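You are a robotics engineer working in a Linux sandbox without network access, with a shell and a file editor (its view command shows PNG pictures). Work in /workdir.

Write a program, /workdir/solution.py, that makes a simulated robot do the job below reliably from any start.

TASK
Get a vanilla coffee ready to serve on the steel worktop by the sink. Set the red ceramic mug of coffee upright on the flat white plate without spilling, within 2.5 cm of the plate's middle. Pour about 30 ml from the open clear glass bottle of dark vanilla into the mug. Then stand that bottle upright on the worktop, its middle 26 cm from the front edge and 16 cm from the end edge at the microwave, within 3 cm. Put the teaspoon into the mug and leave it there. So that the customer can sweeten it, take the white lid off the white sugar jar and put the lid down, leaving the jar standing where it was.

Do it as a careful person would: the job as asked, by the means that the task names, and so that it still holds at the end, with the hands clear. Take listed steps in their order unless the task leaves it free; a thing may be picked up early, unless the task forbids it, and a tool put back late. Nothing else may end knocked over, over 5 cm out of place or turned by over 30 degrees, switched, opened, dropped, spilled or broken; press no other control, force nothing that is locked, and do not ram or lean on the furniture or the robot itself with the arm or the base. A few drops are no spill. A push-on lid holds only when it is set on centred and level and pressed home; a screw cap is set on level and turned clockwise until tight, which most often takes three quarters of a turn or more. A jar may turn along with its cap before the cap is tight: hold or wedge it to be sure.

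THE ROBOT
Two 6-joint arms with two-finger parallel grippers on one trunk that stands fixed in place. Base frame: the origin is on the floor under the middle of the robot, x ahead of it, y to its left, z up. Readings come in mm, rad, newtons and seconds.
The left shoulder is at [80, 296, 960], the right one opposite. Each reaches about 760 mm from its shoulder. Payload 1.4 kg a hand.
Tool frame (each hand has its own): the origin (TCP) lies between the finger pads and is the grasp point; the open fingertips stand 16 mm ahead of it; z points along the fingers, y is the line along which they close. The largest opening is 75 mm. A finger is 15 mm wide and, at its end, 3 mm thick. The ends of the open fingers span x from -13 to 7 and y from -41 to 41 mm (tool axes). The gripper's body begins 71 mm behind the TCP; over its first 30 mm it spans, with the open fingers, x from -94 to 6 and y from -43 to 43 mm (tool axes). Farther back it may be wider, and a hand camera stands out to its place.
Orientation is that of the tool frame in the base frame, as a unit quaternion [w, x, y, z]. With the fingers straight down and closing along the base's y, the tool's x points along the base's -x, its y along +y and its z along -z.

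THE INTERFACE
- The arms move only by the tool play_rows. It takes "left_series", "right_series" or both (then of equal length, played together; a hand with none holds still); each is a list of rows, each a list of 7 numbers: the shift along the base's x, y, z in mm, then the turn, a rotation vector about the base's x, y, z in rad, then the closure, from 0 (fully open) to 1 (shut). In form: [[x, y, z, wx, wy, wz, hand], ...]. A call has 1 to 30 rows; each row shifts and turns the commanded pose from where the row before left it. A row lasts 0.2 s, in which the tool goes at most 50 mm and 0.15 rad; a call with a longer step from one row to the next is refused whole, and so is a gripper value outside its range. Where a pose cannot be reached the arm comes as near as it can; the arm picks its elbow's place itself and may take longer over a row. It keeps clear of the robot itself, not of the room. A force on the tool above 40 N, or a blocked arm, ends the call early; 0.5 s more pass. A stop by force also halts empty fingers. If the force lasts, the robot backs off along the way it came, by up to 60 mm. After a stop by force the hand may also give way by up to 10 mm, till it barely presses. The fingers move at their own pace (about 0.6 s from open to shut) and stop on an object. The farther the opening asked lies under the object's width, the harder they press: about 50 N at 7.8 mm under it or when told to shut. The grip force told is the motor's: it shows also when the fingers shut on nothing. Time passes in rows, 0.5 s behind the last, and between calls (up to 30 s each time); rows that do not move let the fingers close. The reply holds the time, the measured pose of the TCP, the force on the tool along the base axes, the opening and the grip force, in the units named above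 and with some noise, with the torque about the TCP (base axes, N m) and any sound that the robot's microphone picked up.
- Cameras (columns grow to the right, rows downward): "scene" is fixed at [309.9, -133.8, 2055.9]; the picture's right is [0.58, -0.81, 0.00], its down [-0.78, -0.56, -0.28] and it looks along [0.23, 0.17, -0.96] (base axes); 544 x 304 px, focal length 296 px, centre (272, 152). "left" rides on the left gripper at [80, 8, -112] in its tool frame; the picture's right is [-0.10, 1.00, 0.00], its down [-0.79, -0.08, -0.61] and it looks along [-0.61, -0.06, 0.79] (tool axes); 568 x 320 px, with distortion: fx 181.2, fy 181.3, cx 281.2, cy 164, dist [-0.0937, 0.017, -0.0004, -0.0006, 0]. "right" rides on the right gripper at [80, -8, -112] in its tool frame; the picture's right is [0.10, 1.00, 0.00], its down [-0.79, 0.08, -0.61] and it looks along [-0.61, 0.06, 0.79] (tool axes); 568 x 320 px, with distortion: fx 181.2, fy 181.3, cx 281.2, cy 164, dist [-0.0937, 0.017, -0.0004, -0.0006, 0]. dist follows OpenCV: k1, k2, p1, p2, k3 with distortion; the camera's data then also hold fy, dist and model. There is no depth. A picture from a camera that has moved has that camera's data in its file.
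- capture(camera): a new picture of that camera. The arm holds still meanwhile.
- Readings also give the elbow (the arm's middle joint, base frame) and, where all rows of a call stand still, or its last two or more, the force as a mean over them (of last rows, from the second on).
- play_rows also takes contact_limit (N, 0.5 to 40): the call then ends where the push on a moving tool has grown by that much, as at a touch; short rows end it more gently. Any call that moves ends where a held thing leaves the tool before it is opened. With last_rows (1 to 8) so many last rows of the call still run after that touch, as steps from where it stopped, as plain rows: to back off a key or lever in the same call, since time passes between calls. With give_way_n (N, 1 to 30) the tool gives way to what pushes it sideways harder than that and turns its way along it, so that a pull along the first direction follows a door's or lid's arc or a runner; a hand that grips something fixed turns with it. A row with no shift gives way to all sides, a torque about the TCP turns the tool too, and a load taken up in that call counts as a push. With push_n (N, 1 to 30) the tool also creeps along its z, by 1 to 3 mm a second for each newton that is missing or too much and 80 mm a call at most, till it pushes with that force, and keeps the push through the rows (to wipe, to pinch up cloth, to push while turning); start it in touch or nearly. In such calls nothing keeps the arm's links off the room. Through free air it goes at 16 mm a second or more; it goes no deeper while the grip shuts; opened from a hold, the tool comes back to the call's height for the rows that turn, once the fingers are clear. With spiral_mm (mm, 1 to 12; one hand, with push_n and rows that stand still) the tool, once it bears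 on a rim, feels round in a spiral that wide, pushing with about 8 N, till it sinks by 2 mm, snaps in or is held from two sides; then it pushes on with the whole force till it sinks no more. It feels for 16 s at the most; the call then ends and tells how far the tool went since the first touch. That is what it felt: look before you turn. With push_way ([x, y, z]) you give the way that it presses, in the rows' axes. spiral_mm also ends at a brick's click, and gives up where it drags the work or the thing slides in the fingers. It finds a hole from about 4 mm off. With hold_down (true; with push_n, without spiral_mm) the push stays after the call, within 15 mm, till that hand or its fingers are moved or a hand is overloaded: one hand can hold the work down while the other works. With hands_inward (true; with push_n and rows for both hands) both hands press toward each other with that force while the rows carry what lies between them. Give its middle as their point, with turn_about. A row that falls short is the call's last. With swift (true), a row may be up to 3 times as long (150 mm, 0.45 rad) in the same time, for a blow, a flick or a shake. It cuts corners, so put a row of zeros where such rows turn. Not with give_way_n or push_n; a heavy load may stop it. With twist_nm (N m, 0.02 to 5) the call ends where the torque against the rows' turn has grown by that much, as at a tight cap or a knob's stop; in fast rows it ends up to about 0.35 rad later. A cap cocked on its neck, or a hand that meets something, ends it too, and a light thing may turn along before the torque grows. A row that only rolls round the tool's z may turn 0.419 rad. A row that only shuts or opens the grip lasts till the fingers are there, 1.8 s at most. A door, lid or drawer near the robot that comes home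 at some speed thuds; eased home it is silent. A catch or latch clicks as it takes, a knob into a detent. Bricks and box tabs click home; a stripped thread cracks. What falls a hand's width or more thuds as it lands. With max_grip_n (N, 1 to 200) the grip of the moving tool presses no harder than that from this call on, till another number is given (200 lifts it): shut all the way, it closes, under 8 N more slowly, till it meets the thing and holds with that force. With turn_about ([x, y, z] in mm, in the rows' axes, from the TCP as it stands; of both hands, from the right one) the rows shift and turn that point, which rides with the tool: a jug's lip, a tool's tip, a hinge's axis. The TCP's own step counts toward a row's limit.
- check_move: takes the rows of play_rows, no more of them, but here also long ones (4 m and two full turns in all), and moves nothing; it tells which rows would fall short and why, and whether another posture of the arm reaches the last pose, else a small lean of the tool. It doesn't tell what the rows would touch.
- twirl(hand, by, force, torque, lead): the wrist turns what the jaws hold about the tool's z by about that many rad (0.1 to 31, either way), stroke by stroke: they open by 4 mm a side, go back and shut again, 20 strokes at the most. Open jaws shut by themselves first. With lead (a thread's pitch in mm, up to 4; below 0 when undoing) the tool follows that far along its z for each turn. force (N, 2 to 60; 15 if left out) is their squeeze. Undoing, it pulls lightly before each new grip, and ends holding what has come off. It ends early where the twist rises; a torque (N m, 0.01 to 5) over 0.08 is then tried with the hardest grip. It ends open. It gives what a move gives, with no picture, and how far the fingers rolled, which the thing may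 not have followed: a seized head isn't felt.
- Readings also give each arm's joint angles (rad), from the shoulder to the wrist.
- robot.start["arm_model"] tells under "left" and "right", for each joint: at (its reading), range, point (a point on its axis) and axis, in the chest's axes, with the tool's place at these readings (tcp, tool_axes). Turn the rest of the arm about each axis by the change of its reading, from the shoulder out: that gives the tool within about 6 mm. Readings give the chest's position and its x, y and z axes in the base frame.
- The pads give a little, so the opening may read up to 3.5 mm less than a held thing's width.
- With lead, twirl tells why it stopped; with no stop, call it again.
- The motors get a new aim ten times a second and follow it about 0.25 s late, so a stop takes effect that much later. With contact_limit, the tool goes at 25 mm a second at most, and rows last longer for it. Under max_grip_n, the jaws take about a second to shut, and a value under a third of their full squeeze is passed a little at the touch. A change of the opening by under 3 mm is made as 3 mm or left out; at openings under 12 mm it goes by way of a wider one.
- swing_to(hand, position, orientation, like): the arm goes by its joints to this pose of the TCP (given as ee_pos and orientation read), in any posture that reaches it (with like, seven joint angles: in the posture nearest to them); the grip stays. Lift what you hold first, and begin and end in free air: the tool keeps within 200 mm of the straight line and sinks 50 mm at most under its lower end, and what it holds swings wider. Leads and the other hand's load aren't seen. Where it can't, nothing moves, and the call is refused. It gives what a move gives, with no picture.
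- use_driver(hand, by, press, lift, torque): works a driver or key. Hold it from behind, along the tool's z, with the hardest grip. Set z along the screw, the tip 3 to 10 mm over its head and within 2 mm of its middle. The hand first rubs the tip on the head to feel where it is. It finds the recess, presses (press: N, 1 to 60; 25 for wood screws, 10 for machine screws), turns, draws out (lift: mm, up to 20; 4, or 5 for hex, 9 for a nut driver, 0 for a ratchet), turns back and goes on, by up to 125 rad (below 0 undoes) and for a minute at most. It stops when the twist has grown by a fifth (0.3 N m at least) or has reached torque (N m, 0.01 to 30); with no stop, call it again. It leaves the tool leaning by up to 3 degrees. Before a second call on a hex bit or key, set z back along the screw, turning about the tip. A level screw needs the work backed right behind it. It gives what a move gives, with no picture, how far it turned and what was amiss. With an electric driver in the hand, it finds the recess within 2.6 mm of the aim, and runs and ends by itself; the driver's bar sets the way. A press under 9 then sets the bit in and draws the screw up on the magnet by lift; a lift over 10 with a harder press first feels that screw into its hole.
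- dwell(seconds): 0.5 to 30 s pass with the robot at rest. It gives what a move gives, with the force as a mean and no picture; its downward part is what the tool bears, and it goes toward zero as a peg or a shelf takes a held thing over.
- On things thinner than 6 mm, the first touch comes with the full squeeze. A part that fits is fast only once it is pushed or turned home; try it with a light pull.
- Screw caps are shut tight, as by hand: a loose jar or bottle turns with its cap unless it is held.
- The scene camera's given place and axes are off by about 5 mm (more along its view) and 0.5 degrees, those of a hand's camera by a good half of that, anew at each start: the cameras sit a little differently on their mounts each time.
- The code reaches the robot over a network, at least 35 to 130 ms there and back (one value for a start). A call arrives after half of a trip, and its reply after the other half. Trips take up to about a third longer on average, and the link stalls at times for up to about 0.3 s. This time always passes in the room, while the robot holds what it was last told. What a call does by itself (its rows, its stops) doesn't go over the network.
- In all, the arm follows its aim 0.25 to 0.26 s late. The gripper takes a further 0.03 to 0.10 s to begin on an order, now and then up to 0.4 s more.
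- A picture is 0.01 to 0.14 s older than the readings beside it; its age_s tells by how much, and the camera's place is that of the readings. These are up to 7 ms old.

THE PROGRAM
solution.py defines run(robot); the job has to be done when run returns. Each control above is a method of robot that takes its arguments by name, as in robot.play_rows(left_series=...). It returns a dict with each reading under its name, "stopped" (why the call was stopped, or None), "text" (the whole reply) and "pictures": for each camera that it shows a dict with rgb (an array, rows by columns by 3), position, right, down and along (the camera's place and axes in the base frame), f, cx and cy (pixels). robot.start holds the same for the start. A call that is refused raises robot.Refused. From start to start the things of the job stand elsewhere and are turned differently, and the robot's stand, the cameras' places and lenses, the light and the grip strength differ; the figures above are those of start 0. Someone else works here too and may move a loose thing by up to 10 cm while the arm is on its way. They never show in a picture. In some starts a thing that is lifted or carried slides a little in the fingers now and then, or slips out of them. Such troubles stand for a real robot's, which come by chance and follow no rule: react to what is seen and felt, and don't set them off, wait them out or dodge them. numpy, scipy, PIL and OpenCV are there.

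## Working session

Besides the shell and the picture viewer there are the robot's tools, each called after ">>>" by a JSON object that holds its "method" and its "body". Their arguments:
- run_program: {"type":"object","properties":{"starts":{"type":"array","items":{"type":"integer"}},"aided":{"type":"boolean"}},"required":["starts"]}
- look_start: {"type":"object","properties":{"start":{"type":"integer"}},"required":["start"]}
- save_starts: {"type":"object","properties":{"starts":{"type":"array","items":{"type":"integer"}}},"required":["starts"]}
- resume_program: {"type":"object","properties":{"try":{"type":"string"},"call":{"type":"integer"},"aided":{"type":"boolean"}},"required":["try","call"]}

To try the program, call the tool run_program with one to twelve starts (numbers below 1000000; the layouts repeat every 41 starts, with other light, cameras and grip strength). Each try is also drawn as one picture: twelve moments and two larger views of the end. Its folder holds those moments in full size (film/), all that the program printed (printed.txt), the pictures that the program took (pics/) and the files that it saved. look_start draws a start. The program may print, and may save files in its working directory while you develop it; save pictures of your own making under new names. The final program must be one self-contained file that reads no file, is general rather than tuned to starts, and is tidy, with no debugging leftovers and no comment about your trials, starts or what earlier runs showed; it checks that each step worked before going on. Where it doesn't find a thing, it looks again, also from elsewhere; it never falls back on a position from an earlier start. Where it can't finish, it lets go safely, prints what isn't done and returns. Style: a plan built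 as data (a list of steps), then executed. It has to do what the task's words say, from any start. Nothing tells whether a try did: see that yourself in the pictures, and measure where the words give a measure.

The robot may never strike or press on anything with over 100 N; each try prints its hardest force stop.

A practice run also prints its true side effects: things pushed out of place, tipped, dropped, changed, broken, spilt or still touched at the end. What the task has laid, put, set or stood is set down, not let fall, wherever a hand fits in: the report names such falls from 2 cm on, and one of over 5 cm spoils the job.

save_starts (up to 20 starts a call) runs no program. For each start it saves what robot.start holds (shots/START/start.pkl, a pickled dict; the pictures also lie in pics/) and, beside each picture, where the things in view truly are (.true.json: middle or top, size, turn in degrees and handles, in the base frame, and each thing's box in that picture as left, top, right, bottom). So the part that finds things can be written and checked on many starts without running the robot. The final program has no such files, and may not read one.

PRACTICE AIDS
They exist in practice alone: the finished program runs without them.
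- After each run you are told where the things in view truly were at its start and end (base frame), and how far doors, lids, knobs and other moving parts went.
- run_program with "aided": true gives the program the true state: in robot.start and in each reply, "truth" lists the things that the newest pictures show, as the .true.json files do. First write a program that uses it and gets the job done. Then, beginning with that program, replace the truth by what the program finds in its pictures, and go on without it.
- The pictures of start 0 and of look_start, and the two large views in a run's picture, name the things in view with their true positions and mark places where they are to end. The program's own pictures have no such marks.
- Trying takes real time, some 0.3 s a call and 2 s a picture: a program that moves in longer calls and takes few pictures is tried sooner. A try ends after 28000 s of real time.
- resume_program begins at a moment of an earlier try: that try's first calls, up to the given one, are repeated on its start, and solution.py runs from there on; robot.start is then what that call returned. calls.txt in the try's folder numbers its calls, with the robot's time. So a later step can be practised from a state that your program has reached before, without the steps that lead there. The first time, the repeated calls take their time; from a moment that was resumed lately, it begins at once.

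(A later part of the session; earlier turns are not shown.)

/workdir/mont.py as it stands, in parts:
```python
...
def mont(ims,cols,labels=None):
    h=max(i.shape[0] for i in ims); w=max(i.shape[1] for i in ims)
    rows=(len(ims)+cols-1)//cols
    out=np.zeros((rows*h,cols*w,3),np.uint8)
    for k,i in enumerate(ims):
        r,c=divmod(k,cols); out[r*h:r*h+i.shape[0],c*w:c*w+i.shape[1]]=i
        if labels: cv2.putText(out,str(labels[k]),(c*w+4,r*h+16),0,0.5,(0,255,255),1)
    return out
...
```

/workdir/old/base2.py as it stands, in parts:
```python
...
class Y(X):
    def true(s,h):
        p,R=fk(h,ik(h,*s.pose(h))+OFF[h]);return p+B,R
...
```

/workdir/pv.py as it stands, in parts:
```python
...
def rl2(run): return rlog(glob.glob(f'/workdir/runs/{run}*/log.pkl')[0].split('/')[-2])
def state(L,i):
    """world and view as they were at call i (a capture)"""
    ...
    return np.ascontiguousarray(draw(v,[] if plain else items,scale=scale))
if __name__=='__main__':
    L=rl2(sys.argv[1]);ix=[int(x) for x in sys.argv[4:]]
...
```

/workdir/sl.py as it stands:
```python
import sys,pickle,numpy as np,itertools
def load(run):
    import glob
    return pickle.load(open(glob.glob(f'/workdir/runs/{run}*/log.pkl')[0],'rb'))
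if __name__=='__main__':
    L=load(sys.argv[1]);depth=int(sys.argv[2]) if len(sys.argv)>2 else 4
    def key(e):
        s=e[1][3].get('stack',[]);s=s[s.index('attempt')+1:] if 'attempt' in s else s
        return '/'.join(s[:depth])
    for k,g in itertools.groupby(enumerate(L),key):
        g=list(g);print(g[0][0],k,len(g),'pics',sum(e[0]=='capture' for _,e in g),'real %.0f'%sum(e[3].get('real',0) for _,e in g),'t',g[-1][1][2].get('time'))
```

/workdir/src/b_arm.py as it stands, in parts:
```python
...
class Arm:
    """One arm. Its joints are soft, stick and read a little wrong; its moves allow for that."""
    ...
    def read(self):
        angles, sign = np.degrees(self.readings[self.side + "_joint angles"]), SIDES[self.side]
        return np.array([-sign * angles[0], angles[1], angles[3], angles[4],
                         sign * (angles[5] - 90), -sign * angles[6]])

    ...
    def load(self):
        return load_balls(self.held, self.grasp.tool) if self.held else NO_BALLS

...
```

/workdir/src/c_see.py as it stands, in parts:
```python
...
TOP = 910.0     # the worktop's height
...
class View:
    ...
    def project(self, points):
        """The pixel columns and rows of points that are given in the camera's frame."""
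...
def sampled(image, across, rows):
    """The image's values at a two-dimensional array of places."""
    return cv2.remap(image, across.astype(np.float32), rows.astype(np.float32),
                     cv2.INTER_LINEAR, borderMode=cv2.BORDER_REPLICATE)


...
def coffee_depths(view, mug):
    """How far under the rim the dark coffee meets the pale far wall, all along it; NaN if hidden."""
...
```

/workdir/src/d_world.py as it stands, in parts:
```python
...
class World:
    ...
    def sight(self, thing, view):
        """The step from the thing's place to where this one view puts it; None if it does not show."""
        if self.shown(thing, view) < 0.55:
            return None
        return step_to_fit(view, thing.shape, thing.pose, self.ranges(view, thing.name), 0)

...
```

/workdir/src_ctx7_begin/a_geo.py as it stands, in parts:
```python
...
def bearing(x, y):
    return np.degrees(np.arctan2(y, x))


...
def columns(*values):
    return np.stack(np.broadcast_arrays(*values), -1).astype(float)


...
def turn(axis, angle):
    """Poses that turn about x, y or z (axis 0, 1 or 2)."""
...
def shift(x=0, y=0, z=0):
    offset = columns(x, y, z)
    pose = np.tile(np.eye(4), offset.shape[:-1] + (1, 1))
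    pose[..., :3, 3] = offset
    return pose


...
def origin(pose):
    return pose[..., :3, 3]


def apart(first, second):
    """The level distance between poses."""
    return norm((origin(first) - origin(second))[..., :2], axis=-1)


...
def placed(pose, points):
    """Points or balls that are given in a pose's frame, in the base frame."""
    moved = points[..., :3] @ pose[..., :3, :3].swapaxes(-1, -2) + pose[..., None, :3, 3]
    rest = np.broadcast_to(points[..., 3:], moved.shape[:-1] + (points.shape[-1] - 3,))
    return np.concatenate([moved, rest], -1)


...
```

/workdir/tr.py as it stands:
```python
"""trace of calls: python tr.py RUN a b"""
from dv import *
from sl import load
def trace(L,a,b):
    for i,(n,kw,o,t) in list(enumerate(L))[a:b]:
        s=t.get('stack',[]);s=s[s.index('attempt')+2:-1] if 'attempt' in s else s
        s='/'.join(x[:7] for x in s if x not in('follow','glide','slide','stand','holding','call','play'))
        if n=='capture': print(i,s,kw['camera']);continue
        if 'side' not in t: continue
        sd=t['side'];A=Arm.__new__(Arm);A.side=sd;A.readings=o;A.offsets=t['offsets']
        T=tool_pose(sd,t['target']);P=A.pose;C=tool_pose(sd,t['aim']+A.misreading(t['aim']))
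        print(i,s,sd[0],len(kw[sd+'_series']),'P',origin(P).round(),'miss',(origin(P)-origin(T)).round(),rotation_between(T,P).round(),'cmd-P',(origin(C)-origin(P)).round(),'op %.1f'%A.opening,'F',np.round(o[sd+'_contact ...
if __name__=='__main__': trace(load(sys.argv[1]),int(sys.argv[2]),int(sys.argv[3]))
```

```bash
cd /workdir; python tr.py 021_start23 52 74 | cut -c1-200; cat t21.py t24.py; python t21.py 021_start3 021_start78; python t24.py 021_start3 021_start78
```

```text
52 pick/close_o/travel/proceed/look right
53 pick/close_o/shift_t r 7 P [665.  13. 974.] miss [ 2. -2.  1.] [ 0.  0. -0.] cmd-P [ 1.  0. -6.] op 74.9 F [-9. -4. -1.] pull 0.0 
54 pick/close_o/settle r 3 P [664.  16. 974.] miss [1. 2. 1.] [ 0. -0.  0.] cmd-P [-2.  1.  5.] op 74.9 F [ 4.  2. -1.] pull 0.0 
55 pick/close_o/shift_t r 11 P [690.  31. 966.] miss [-1.  0.  0.] [ 0. -0.  0.] cmd-P [-0.  2. -7.] op 74.9 F [-8. -4. -1.] pull 0.0 
56 pick/close_o/grip r 2 P [691.  31. 967.] miss [ 0. -0.  1.] [ 0. -0. -0.] cmd-P [-1.  2. -8.] op 49.3 F [-6. -4.  0.] pull 0.0 
57 pick/held_wa right
58 pick/lift/shift_t r 8 P [692.  30. 986.] miss [ 1. -1. -3.] [-0.  0. -0.] cmd-P [ 4.  4. 24.] op 49.3 F [-9. -4. -4.] pull 2.1 
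59 carry/lift/shift_t r 10 P [ 690.   27. 1045.] miss [ 0. -1. 38.] [ 2. -4. -0.] cmd-P [3. 2. 1.] op 49.3 F [-6. -2. -0.] pull 2.1 
60 carry/lift/steady/settle r 4 P [686.  28. 950.] miss [ -3.  -0. -57.] [-3.  5.  0.] cmd-P [ 5.  6. 44.] op 49.3 F [ 9.  5. -3.] pull 2.1 
61 look scene
62 look left
63 look right
64 carry/lift/shift_t r 6 P [686.  29. 964.] miss [ 5.  3. -5.] [ 0. -1.  0.] cmd-P [ -4.   3. -10.] op 49.3 F [ 2. -0.  0.] pull 2.1 
65 carry/proceed r 16 P [659.   3. 973.] miss [139.  92. -50.] [-1.  3. 12.] cmd-P [ 1.  2. 29.] op 49.3 F [13.  7. -1.] pull 2.1 
66 carry/proceed r 16 P [ 528.  -83. 1006.] miss [  8.   5. -17.] [-2.  4. -0.] cmd-P [ 4.  4. 24.] op 49.3 F [ 8.  4. -1.] pull 2.1 
67 carry/proceed/steady/settle r 4 P [ 521.  -90. 1023.] miss [ 1. -1. -0.] [-0.  0. -0.] cmd-P [ 4.  3. 23.] op 49.3 F [ 7.  4. -0.] pull 2.1 
68 carry/proceed/look scene
69 carry/proceed r 20 P [ 421. -195.  976.] miss [2. 3. 7.] [ 1. -1.  0.] cmd-P [ 5. -1. 12.] op 49.3 F [-3. -1. -4.] pull 2.1 
70 carry/proceed/look scene
71 carry/proceed r 12 P [ 451. -248. 1018.] miss [-1.  0. -7.] [-0.  1.  0.] cmd-P [ 7.  1. 14.] op 49.3 F [-4. -0. -4.] pull 2.1 
72 carry/proceed/steady/settle r 3 P [ 451. -249. 1026.] miss [-1. -1.  1.] [ 0. -0. -0.] cmd-P [ 5. -0. 22.] op 49.3 F [ 0. -0. -4.] pull 2.1 
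73 carry/proceed/look scene
"""pour log: python t21.py RUN..."""
from pv import *
for run in sys.argv[1:]:
    L=rl2(run);out=[];ts=[]
    for i,(n,kw,o,t) in enumerate(L):
        if n=='capture' and 'dose' in t.get('stack',[]): out.append((i,round(float(t.get("tilt",0)),1),round(float(t["poured"]),1)));ts.append(o.get('time'))
    print(run,out,'final %.1f'%L[-1][3]['poured'],ts[:1],ts[-1:])
"""bottle's level before / after: all hand views within 330 mm"""
from pv import *
rows=[]
for run in sys.argv[1:]:
    L=rl2(run);c={0:[],1:[]}
    for i,(n,kw,o,t) in enumerate(L):
        if n=='capture' and kw['camera']!='scene' and 'bottle' in t.get('things',{}) and t['things']['bottle'][1]:
            p=np.array(o['pictures'][kw['camera']]['position']);b=origin(t['things']['bottle'][0]);d=norm(p-b-[0,0,30])
            if d<420: c[int(t['poured']>10)].append((d+(p[2]-TOP),i))
    ims=[]
    for k in (0,1):
        got=0
        for d,i in sorted(c[k]):
            w,v=state(L,i);th=w.things['bottle'];st=w.sight(th,v)
            if st is None: continue
            P=shift(*st)@th.pose;eye=origin(inv(P)@v.pose);a=bearing(*eye[:2])
            u,h=np.meshgrid(np.arange(-32,32,.4),np.arange(80,-8,-.4));f=np.sqrt(np.maximum(23.5**2-u**2,0))
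            pts=placed(inv(v.pose)@P@turn(2,a),columns(f,u,h))
            im=np.clip(255*(sampled(v.rgb,*v.project(pts))/255)**.6,0,255).astype(np.uint8).copy()
            for z in range(0,80,10): cv2.line(im,(0,int((80-z)/.4)),(14,int((80-z)/.4)),(0,255,0))
            cv2.putText(im,'%s %d %s'%(run[9:],i,'after %.0f'%L[-1][3]['poured'] if k else ''),(2,12),0,.4,(255,255,0));ims.append(im);got+=1
            if got==2: break
        ims+=[np.zeros((220,160,3),np.uint8)]*(2-got)
    rows.append(np.hstack(ims))
rows+=[rows[0]*0]*(len(rows)%2)
cv2.imwrite('v/a.png',np.vstack([np.hstack(rows[i:i+2]) for i in range(0,len(rows),2)])[...,::-1])
021_start3 [(72, 0.0, 0.0), (76, 73.0, 0.0), (79, 76.0, 0.0), (82, 79.0, -1.1), (85, 82.0, 0.4), (88, 85.0, 0.0), (91, 88.0, -0.2), (94, 91.0, 1.1), (97, 94.0, -1.8), (100, 96.2, 4.3), (103, 97.3, 20.8), (105, 97.3, 27.9), (119, 0.0, 22.3), (124, 73.0, 22.3), (127, 76.0, 23.3), (130, 79.0, 23.3), (133, 82.0, 23.3), (136, 85.0, 23.3), (139, 88.0, 21.9), (142, 91.0, 21.5), (145, 94.0, 21.2), (148, 97.0, 21.2), (150, 97.0, 29.5), (164, 0.0, 23.0), (168, 73.0, 23.0), (171, 76.0, 22.6), (174, 79.0, 22.3), (177, 82.0, 22.6), (180, 85.0, 21.7), (183, 88.0, 21.9), (186, 91.0, 21.5), (189, 94.0, 21.2), (192, 97.0, 21.2), (194, 97.0, 27.3), (208, 0.0, 21.2), (212, 73.0, 21.2), (215, 76.0, 21.2), (218, 79.0, 22.3), (221, 82.0, 21.7), (224, 85.0, 22.1), (227, 88.0, 21.5), (230, 91.0, 21.5), (233, 94.0, 20.1), (236, 97.0, 20.1), (239, 97.3, 24.8), (241, 97.3, 26.3), (255, 0.0, 20.1), (259, 73.0, 20.1), (262, 76.0, 21.2), (265, 79.0, 21.5), (268, 82.0, 21.2), (271, 85.0, 20.8), (274, 88.0, 20.4), (277, 91.0, 19.7), (280, 94.0, 19.7), (283, 97.0, 19.0), (286, 100.0, 19.4), (288, 100.0, 28.8)] final 24.4 [None] [None]
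021_start78 [(96, 0.0, 0.0), (100, 73.0, 0.0), (103, 76.0, -11.4), (106, 79.0, -10.7), (109, 82.0, -15.3), (112, 85.0, -13.4), (115, 88.0, -13.5), (118, 91.0, -12.1), (121, 94.0, -11.4), (124, 94.8, 21.9), (126, 94.8, 31.9), (142, 0.0, 20.2), (146, 73.0, 20.2), (148, 73.0, 20.2), (164, 0.0, 20.5), (168, 73.0, 20.5), (171, 76.0, 18.3), (174, 79.0, 20.7), (177, 82.0, 16.5), (180, 85.0, 16.2), (183, 88.0, 19.1), (186, 91.0, 10.1), (189, 94.0, 15.8), (191, 94.0, 29.9), (208, 0.0, 21.6), (212, 73.0, 21.6), (215, 76.0, 22.3), (218, 79.0, 23.0), (221, 82.0, 22.7), (224, 85.0, 22.3), (227, 88.0, 23.0), (230, 91.0, 23.2), (233, 94.0, 24.1), (236, 97.0, 23.4), (238, 97.0, 38.2)] final 32.4 [None] [None]
```

View /workdir/v/a.png

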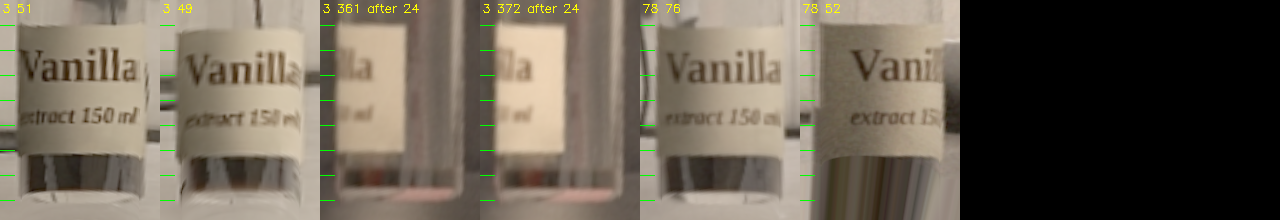

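```bash
cd /workdir; python - <<'E'
from pv import *
L=rl2('021_start23')
for i in (55,58,59,60,64,65):
    n,kw,o,t=L[i];A=Arm.__new__(Arm);A.side='right';A.readings=o;A.offsets=t['offsets']
    print(i,'aim',t['aim'].round(1),'read',A.read.round(1),'target',t['target'].round(1),'trim',t['trim'].round(1))
E
python t21.py 021_start12 021_start49 021_start45 021_start70 021_start19 021_start23 | sed 's/\[(.*(\([0-9]*, 8[58].0\)/\1/'
```

```text
55 aim [27.5 62.4 37.1 14.   2.4 -1.5] read [27.3 61.1 38.7 13.   2.8 -1.7] target [27.1 62.8 37.2 12.   2.7 -1.1] trim [ 0.1 -0.   0.1 -0.1 -0.1 -0. ]
58 aim [27.3 63.  28.1 18.1  2.7 -1.4] read [27.1 63.8 28.6 20.6  2.8 -1.6] target [27.1 64.1 29.6 18.1  2.7 -1. ] trim [ 0.   0.3 -0.5  0.3 -0.1 -0. ]
59 aim [27.  66.8 12.9 28.3  2.8 -1.4] read [27.  64.3 17.3 27.4  2.8 -1.5] target [27.  69.8 13.8 28.6  2.7 -1. ] trim [ 0.1 -0.1  0.  -0.  -0.1 -0. ]
60 aim [27.5 72.2  9.8 31.   2.8 -1.9] read [27.2 70.  20.  28.9  2.8 -1.8] target [27.  69.8 13.8 28.6  2.7 -1. ] trim [ 0.2  3.9 -3.   2.7 -0.1 -0.1]
64 aim [27.6 74.3  9.9 35.   2.8 -2.1] read [27.3 70.5 16.5 30.8  2.8 -2.1] target [27.1 71.9 13.8 32.4  2.7 -1.2] trim [ 0.2  3.9 -3.   2.7 -0.1 -0.1]
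65 aim [27.8 46.2 58.8  7.3 -3.1  0.8] read [27.7 48.3 58.8  8.7 -3.   0.7] target [ 29.3   8.9 109.9  -5.9 -15.7   6.5] trim [ 0.2  4.  -4.   4.  -0.1  0.1]
021_start12 135, 88.0, 0.4), (138, 91.0, 1.1), (141, 93.2, 4.2), (144, 94.4, 20.5), (147, 94.4, 29.8)] final 23.7 [None] [None]
021_start49 94, 88.0, -0.7), (97, 91.0, -1.1), (100, 94.0, -1.4), (103, 96.2, 5.7), (106, 97.3, 20.8), (108, 97.3, 30.0)] final 26.3 [None] [None]
021_start45 93, 88.0, -2.1), (96, 91.0, -2.1), (99, 94.0, -1.4), (102, 96.2, 3.9), (105, 98.1, 17.6), (107, 98.1, 26.7)] final 25.9 [None] [None]
021_start70 153, 88.0, 0.7), (156, 91.0, 0.0), (159, 94.0, 2.8), (162, 95.2, 20.0), (164, 95.2, 30.4)] final 24.1 [None] [None]
021_start19 143, 88.0, 22.3), (146, 91.0, 21.6), (149, 94.0, 21.9), (152, 97.0, 21.6), (154, 97.0, 32.1)] final 25.9 [None] [None]
021_start23 102, 88.0, -1.1), (105, 91.0, -0.5), (108, 94.0, -0.4), (111, 95.0, 21.2), (114, 95.0, 32.7)] final 23.4 [None] [None]
```

```bash
cd /workdir; cat > t34.py <<'E'
"""zoom on the mug in the pour's pictures: python t34.py RUN idx..."""
from pv import *
L=rl2(sys.argv[1]);ims=[];ix=[int(x) for x in sys.argv[2:]]
for i in ix:
    w,v=state(L,i);P=L[i][3]['watched'] if 'watched' in L[i][3] else w.things['mug'].pose
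    u,r=v.project(placed(inv(v.pose)@P,np.array([[0,0,85.]])));u,r=int(u[0]),int(r[0])
    if not ims: u0,r0=u,r
    im=cv2.getRectSubPix(v.rgb,(110,110),(u0,r0))
    im=cv2.resize(np.clip(255*(im/255)**.7,0,255).astype(np.uint8),None,fx=3,fy=3,interpolation=cv2.INTER_CUBIC)
    d=coffee_depths(v,P);print(i,'age',L[i][2]['pictures'][L[i][1]['camera']].get('age_s'),L[i-1][2].get('time'),np.round(d[::6],1),origin(v.pose).round(1))
    ims.append(np.ascontiguousarray(im[...,::-1]))
cv2.imwrite('v/a.png',mont(ims,5,ix))
E
python t34.py 021_start3 72 94 97 100 103 105 119 145 148 150
```

```text
72 age 0.028 None [ nan 57.8 56.8 58.9 57.8 57.6 57.7 58.3 58.5  nan  nan] [ 708.9 -260.8 1241.5]
94 age 0.047 155.3 [ nan 56.5 57.  58.3 57.8 62.  58.2 59.  59.1  nan  nan] [ 709.7 -259.6 1240.7]
97 age 0.049 158.8 [ nan 54.9 55.4 56.2 57.1 56.4 56.5 58.5 57.8  nan  nan] [ 709.7 -259.5 1240.8]
100 age 0.052 162.1 [ nan 50.5 51.  51.2 51.3 51.6 52.2 53.3 54.3 53.   nan] [ 709.7 -259.4 1240.8]
103 age 0.029 165.3 [ nan 48.7 49.1 49.8 49.4 49.6 50.3 50.9 51.8 51.2  nan] [ 709.8 -259.3 1240.8]
105 age 0.025 171.2 [ nan 50.6 50.7 52.9 51.2 51.2 51.5 51.8 52.3 52.5  nan] [ 709.8 -259.2 1240.9]
119 age 0.027 None [ nan 50.6 50.3 52.2 50.8 50.8 50.9 51.2 51.6 52.   nan] [ 711.  -259.3 1241.9]
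145 age 0.028 224.8 [ nan 50.  50.5 51.3 51.2 51.4 51.3 52.2 52.2 52.3  nan] [ 711.2 -257.9 1241.5]
148 age 0.041 228.2 [ nan 47.5 48.2 48.7 48.9 48.7 49.2 50.6 50.2 50.   nan] [ 711.3 -257.8 1241.5]
150 age 0.027 234.3 [ nan 50.5 50.  52.3 50.6 50.9 50.7 51.3 51.5 51.7  nan] [ 711.2 -257.8 1242.1]
```

View /workdir/v/a.png

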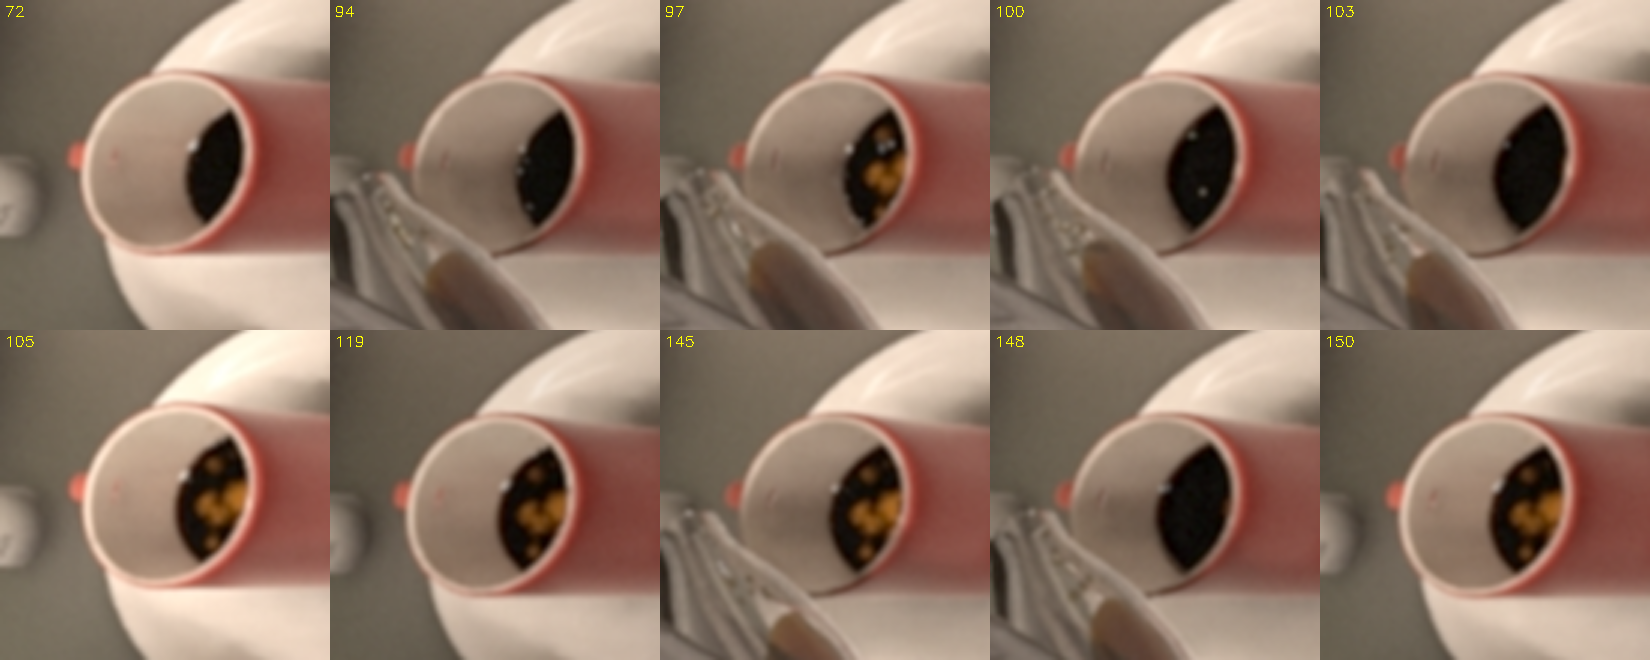

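```bash
cd /workdir; cat > t35.py <<'E'
"""bottle crops, rectified, all hand views: python t35.py RUN maxdist"""
from pv import *
def crops(L,maxd,most=6):
    c={0:[],1:[]}
    for i,(n,kw,o,t) in enumerate(L):
        if n=='capture' and kw['camera']!='scene':
            th=t.get('things',{})
            if 'bottle' not in th:
                if i<16: th=L[16][3]['things']
                else: continue
            p=np.array(o['pictures'][kw['camera']]['position']);b=origin(th['bottle'][0]);d=norm(p-b-[0,0,30])
            if d<maxd: c[int(t['poured']>10)].append((d+(p[2]-TOP),i))
    rows=[]
    for k in (0,1):
        ims=[]
        for d,i in sorted(c[k]):
            if i<16: L[i][3].update({q:L[16][3][q] for q in('things','errors','corner')})
            w,v=state(L,i);th=w.things['bottle'];st=w.sight(th,v)
            if st is None: continue
            P=shift(*st)@th.pose;eye=origin(inv(P)@v.pose);a=bearing(*eye[:2])
            u,h=np.meshgrid(np.arange(-32,32,.33),np.arange(90,-8,-.33));f=np.sqrt(np.maximum(23.5**2-u**2,0))
            pts=placed(inv(v.pose)@P@turn(2,a),columns(f,u,h))
            im=sampled(v.rgb,*v.project(pts));im=np.clip(255*(im/np.percentile(im,99))**.7,0,255).astype(np.uint8).copy()
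            for z in range(0,90,10): cv2.line(im,(0,int((90-z)/.33)),(14,int((90-z)/.33)),(0,255,0))
            cv2.putText(im,'%d %s el%.0f'%(i,'after %.0f'%L[-1][3]['poured'] if k else '',bearing(norm(eye[:2]),eye[2]-20)),(2,12),0,.45,(255,255,0));ims.append(im)
            if len(ims)==most: break
        ims+=[np.zeros((297,194,3),np.uint8)]*(most-len(ims))
        rows.append(np.hstack(ims))
    return np.hstack(rows)
if __name__=='__main__':
    cv2.imwrite('v/a.png',np.vstack([crops(rl2(r),float(sys.argv[1]),int(sys.argv[2])) for r in sys.argv[3:]])[...,::-1])
E
python t35.py 520 5 021_start3 021_start19 021_start23 021_start45; python - <<'E'
import json,glob
print(open(glob.glob('/workdir/shots/3/*/*scene*.true.json')[0]).read()[:1500])
E
```

```text
{"time_s": 0.0, "things": [{"name": "mug", "centre": [562.0, -299.0, 957.0], "size": [116.0, 78.0, 95.0], "yaw": 90.0, "tilt": 0, "foot_top_z": [910.0, 1005.0], "handles": [[562.0, -245.0, 965.0]], "box": [201, 100, 223, 128]}, {"name": "side plate", "centre": [657.0, -40.0, 920.0], "size": [200.0, 197.0, 20.0], "yaw": 90.0, "tilt": 0, "foot_top_z": [910.0, 930.0], "box": [204, 157, 254, 206]}, {"name": "vanilla bottle", "centre": [778.0, 281.0, 987.0], "size": [50.0, 50.0, 154.0], "yaw": -95.0, "tilt": 0, "foot_top_z": [910.0, 1064.0], "box": [239, 264, 255, 280]}, {"name": "left back counter worktop", "top": [662.0, 23.0, 910.0], "size": [747.0, 596.0], "yaw": -90.0}, {"name": "teaspoon", "centre": [393.0, -164.0, 917.0], "size": [140.0, 29.0, 14.0], "yaw": -53.0, "tilt": 0, "foot_top_z": [910.0, 924.0], "handles": [[381.0, -149.0, 917.0]], "box": [251, 118, 282, 130]}, {"name": "sugar jar", "centre": [597.0, 152.0, 978.0], "size": [64.0, 64.0, 135.0], "yaw": -42.0, "tilt": 0, "foot_top_z": [910.0, 1045.0], "box":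 [261, 212, 278, 221]}, {"name": "brown vanilla cap", "centre": [500.0, 330.0, 918.0], "size": [29.0, 29.0, 16.0], "yaw": 90.0, "tilt": 0, "foot_top_z": [910.0, 926.0], "box": [313, 233, 322, 241]}, {"name": "white sugar lid", "centre": [597.0, 152.0, 1044.0], "size": [67.0, 67.0, 31.0], "yaw": -42.0, "tilt": 0, "foot_top_z": [1029.0, 1060.0], "box": [259, 197, 279, 218]}, {"name": "microwave timer dial", "centre": [530.0, 547.0, 948.0], "handles": [[530.0, 547.0, 
```

View /workdir/v/a.png

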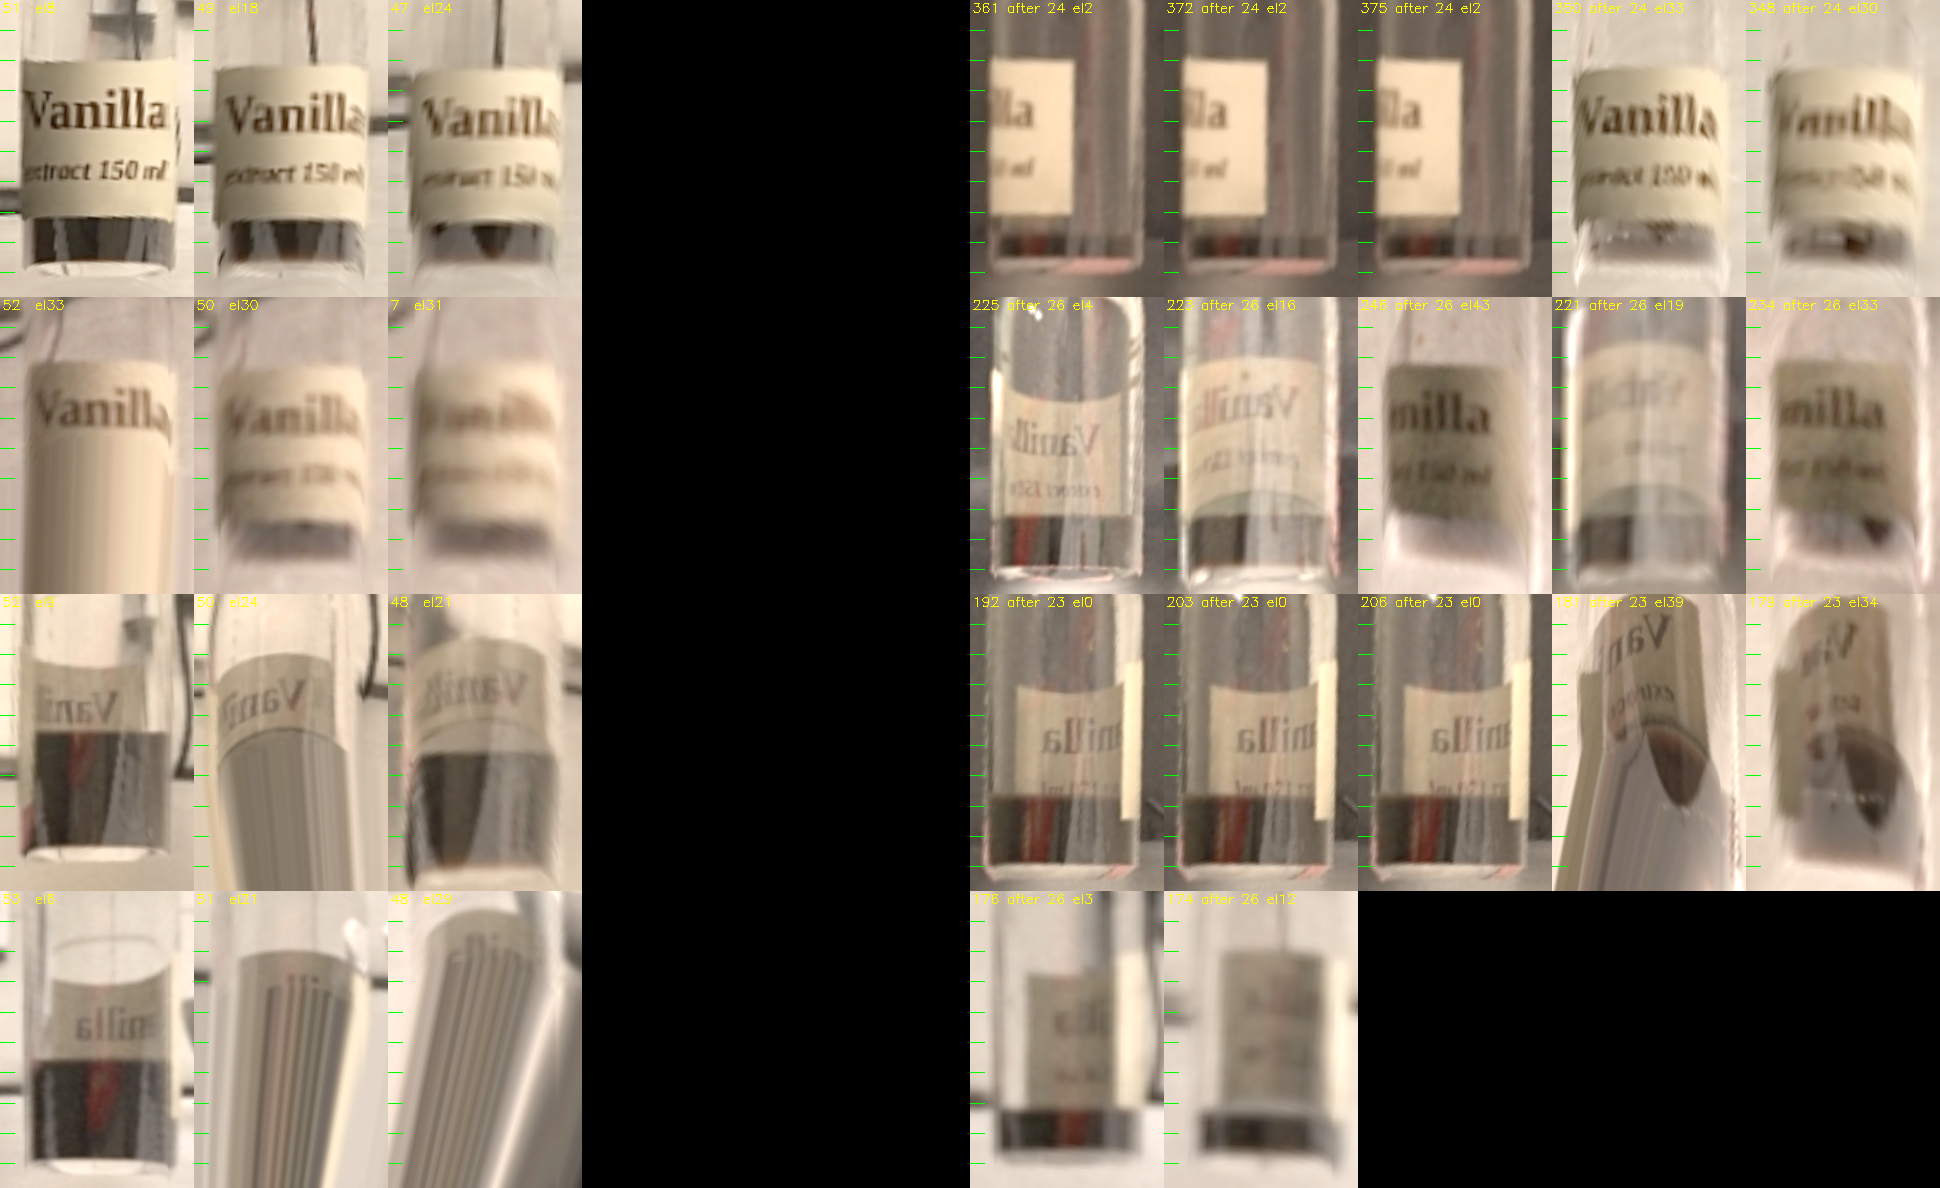

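```bash
cd /workdir; python t34.py 021_start78 96 100 106 118 121 124 126 142 146 148 164 189 191 208 238
```

```text
96 age 0.029 None [ nan  nan 56.5 56.2 56.5 56.  57.1 56.  55.8  nan  nan] [ 557.9   -3.5 1297.1]
100 age 0.03 182.4 [ nan  nan  nan  nan  nan  nan 60.2 59.9 59.   nan  nan] [ 557.9   -4.  1296.9]
106 age 0.035 189.4 [ nan  nan  nan  nan  nan  nan 61.  61.3 59.7  nan  nan] [ 557.6   -4.3 1296.9]
118 age 0.04 203.8 [ nan  nan  nan  nan  nan  nan 60.3 59.4 56.7  nan  nan] [ 557.7   -5.  1296.4]
121 age 0.044 207.2 [ nan 51.5  nan  nan 50.  46.4 61.6 50.2 50.4 49.8  nan] [ 557.7   -5.1 1296.4]
124 age 0.017 210.5 [ nan 48.6  nan  nan 47.8 46.7 47.3 47.8 47.6 48.1  nan] [ 557.7   -5.2 1296.3]
126 age 0.02 217.1 [ nan 50.8 51.3 50.4 51.8 50.  52.4 51.6 50.2 50.   nan] [ 557.8   -5.3 1296.1]
142 age 0.031 None [ nan  nan  nan 53.5 53.4 53.2 54.  54.9 53.5  nan  nan] [ 623.1  -11.4 1215.7]
146 age 0.014 249.3 [ nan  nan  nan  nan 52.8 53.1  nan  nan  nan  nan  nan] [ 623.   -11.9 1215.5]
148 age 0.036 254.5 [ nan  nan  nan 53.6 53.2 53.2 54.8 54.8 53.3  nan  nan] [ 622.9  -12.3 1215.3]
164 age 0.036 None [ nan 51.3 51.9 52.  51.8 51.4 51.9 53.5 53.7 52.4  nan] [ 592.5  -68.7 1210.4]
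189 age 0.031 313.0 [ nan 49.3  nan  nan 49.4 49.2 49.1 49.2 49.3 49.4  nan] [ 592.7  -70.4 1207.1]
191 age 0.038 319.0 [ nan 51.8 52.2 52.  51.2 51.1 52.1 52.8 51.3 52.6  nan] [ 592.8  -70.5 1206.5]
208 age 0.036 None [ nan  nan 52.2 52.2 52.4 52.9 52.9 52.7 52.5  nan  nan] [ 463.9 -137.3 1214.7]
238 age 0.033 388.1 [ nan  nan 49.4 49.2 49.2 49.3 49.5 50.  49.5  nan  nan] [ 463.3 -138.4 1215.2]
```

View /workdir/v/a.png

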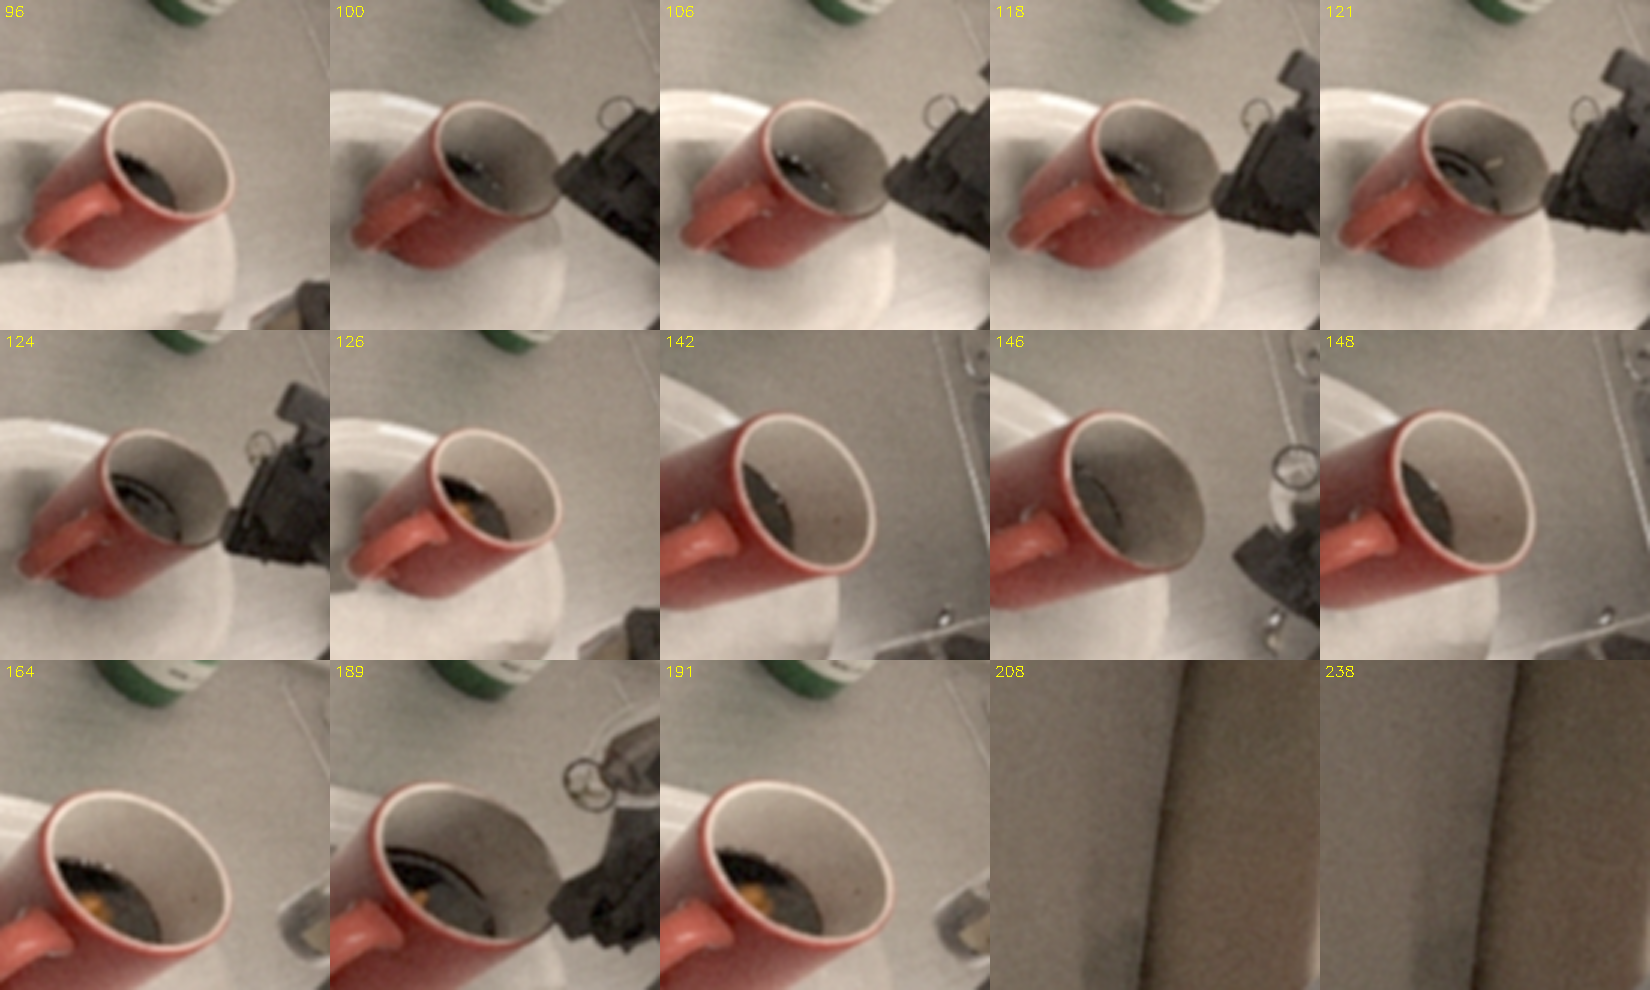

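```bash
cd /workdir; cat > t36.py <<'E'
from pv import *
import pickle
for d in sorted(glob.glob('runs/*/log.pkl')):
    run=d.split('/')[1]
    if int(run[:3])<17: continue
    L=pickle.load(open(d,'rb'))
    if len(L[0])!=4: continue
    s=[(t['tilt'],t['poured']) for n,kw,o,t in L if t and n=='capture' and 'tilt' in t]
    on=[a[0] for a,b in zip(s,s[1:]) if b[1]>3 and a[0]>0]
    print(run[4:],'%.0f-%.0f'%(on[0],max(x[0] for x in s)) if on else None,end='; ')
E
python t36.py; sed -i 's/rows.append(np.hstack(ims))/rows.append(np.hstack(ims))/' t35.py; python t35.py 620 3 021_start12 021_start49 021_start70 021_start78
```

```text
start0 91-94; start83 90-95; start85 96-98; start90 93-98; start91 None; start109 93-98; start111 93-95; start112 96-98; start116 96-98; start124 93-97; start132 93-95; start86 90-94; start92 93-96; start12 85-87; start157 94-97; start33 94-97; start49 97-100; start5 94-96; start66 94-95; start72 94-97; start78 None; start12 91-94; start19 91-97; start23 94-95; start3 94-100; start45 94-98; start49 94-97; start70 94-95; start78 94-97; 
```

View /workdir/v/a.png

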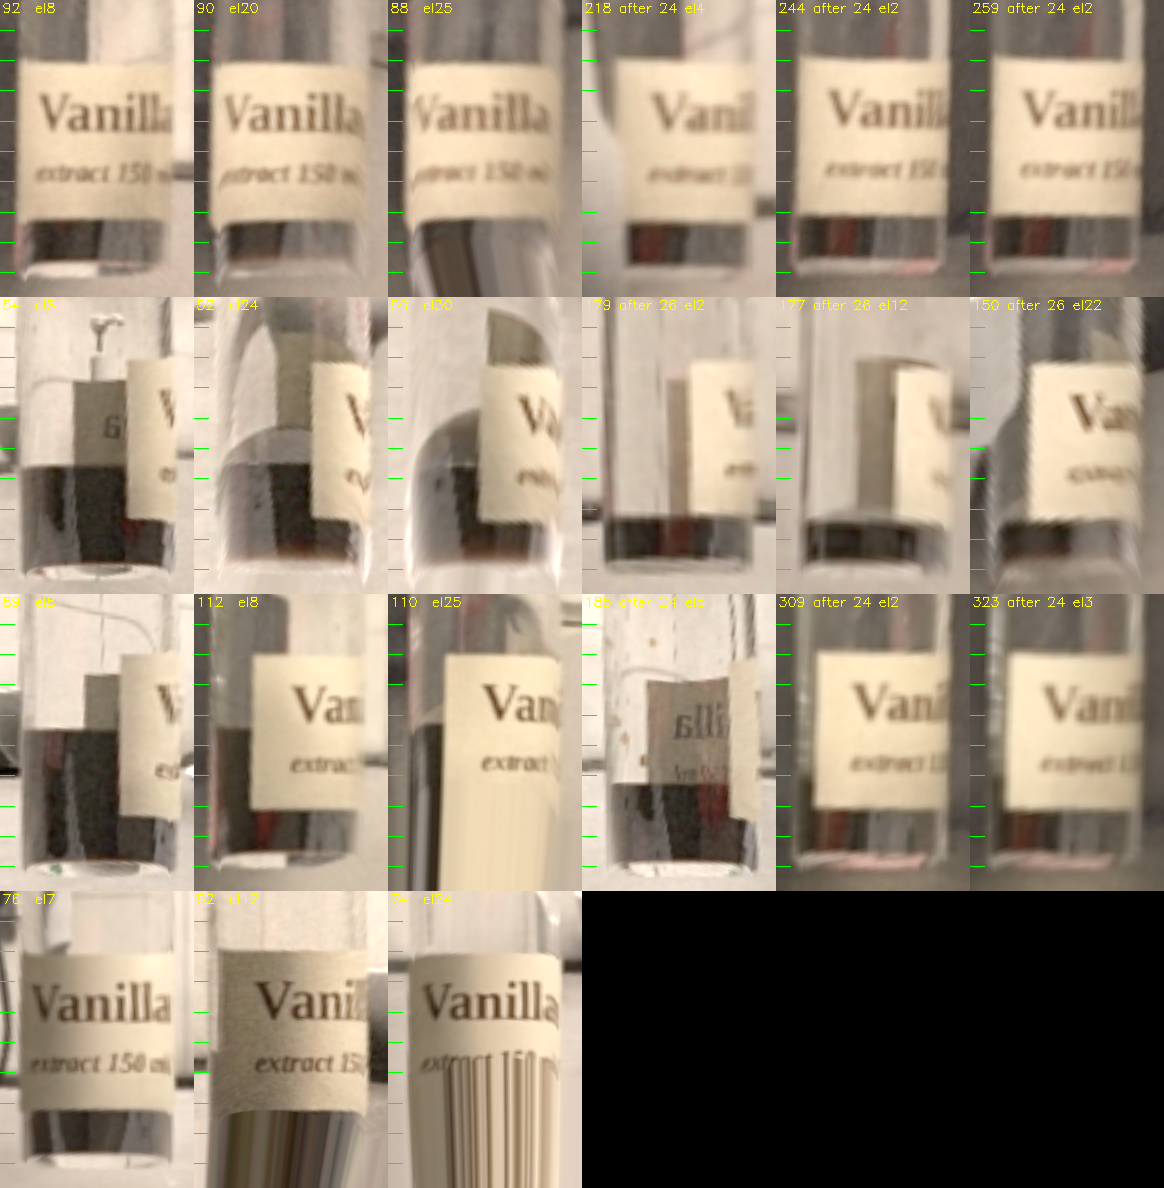

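```bash
cd /workdir; cat > t37.py <<'E'
"""what was judged moved: python t37.py RUN..."""
from pv import *
for run in sys.argv[1:]:
    L=rl2(run);prev=None
    for i,(n,kw,o,t) in enumerate(L):
        th=t.get('things')
        if not th: continue
        if prev:
            for k in th:
                if k in prev and apart(th[k][0],prev[k][0])>8: print(run,i,'/'.join(L[i-1][3]['stack'][3:6]),k,origin(prev[k][0]).round(),prev[k][1],'->',origin(th[k][0]).round(),th[k][1])
        prev=th
E
python t37.py 021_start49 021_start78 021_start70 | head -40
```

```text
021_start49 199 open_jar/close_on/travel jar [506. -90. 910.] True -> [ 502. -113.  910.] True
021_start49 207 review/look/take jar [ 502. -113.  910.] True -> [510. -93. 910.] True
021_start78 197 review/look/take soap [ 891. -397.  910.] True -> [ 840. -346.  910.] True
021_start78 254 review/look/take soap [ 840. -346.  910.] True -> [ 895. -398.  910.] True
021_start78 283 dip_spoon/holding/pick soap [ 895. -398.  910.] True -> [ 848. -355.  910.] True
021_start78 287 review/look/take soap [ 848. -355.  910.] True -> [ 895. -401.  910.] True
021_start70 223 dip_spoon/holding/review spoon [422. -80. 910.] False -> [418. -73. 910.] True
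021_start70 240 review/look/take spoon [418. -73. 910.] True -> [524. -87. 910.] True
021_start70 310 open_jar/close_on/travel jar [501.  88. 910.] True -> [498. 105. 910.] True
021_start70 367 survey/follow/play jar [498. 105. 910.] True -> [501.  85. 910.] True
021_start70 377 survey/follow/play lid [935. 302. 910.] False -> [386. -38. 910.] False
021_start70 390 survey/follow/play lid [386. -38. 910.] False -> [953. 312. 910.] False
021_start70 400 survey/follow/play lid [953. 312. 910.] False -> [385. -28. 910.] False
021_start70 413 survey/follow/play lid [385. -28. 910.] False -> [928. 312. 910.] False
021_start70 423 survey/follow/play lid [928. 312. 910.] False -> [387. -42. 910.] False
021_start70 436 survey/follow/play lid [387. -42. 910.] False -> [932. 309. 910.] False
021_start70 446 survey/follow/play lid [932. 309. 910.] False -> [386. -34. 910.] False
021_start70 459 survey/follow/play lid [386. -34. 910.] False -> [930. 313. 910.] False
021_start70 469 survey/follow/play lid [930. 313. 910.] False -> [388. -34. 910.] False
021_start70 482 survey/follow/play lid [388. -34. 910.] False -> [956. 292. 910.] False
021_start70 505 survey/follow/play lid [961. 292. 910.] False -> [947. 309. 910.] False
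021_start70 515 survey/follow/play lid [947. 309. 910.] False -> [387. -45. 910.] False
021_start70 528 survey/follow/play lid [387. -45. 910.] False -> [954. 312. 910.] False
021_start70 600 lay_lid/put_aside/review lid [452. 192. 910.] False -> [462. 190. 910.] True
```

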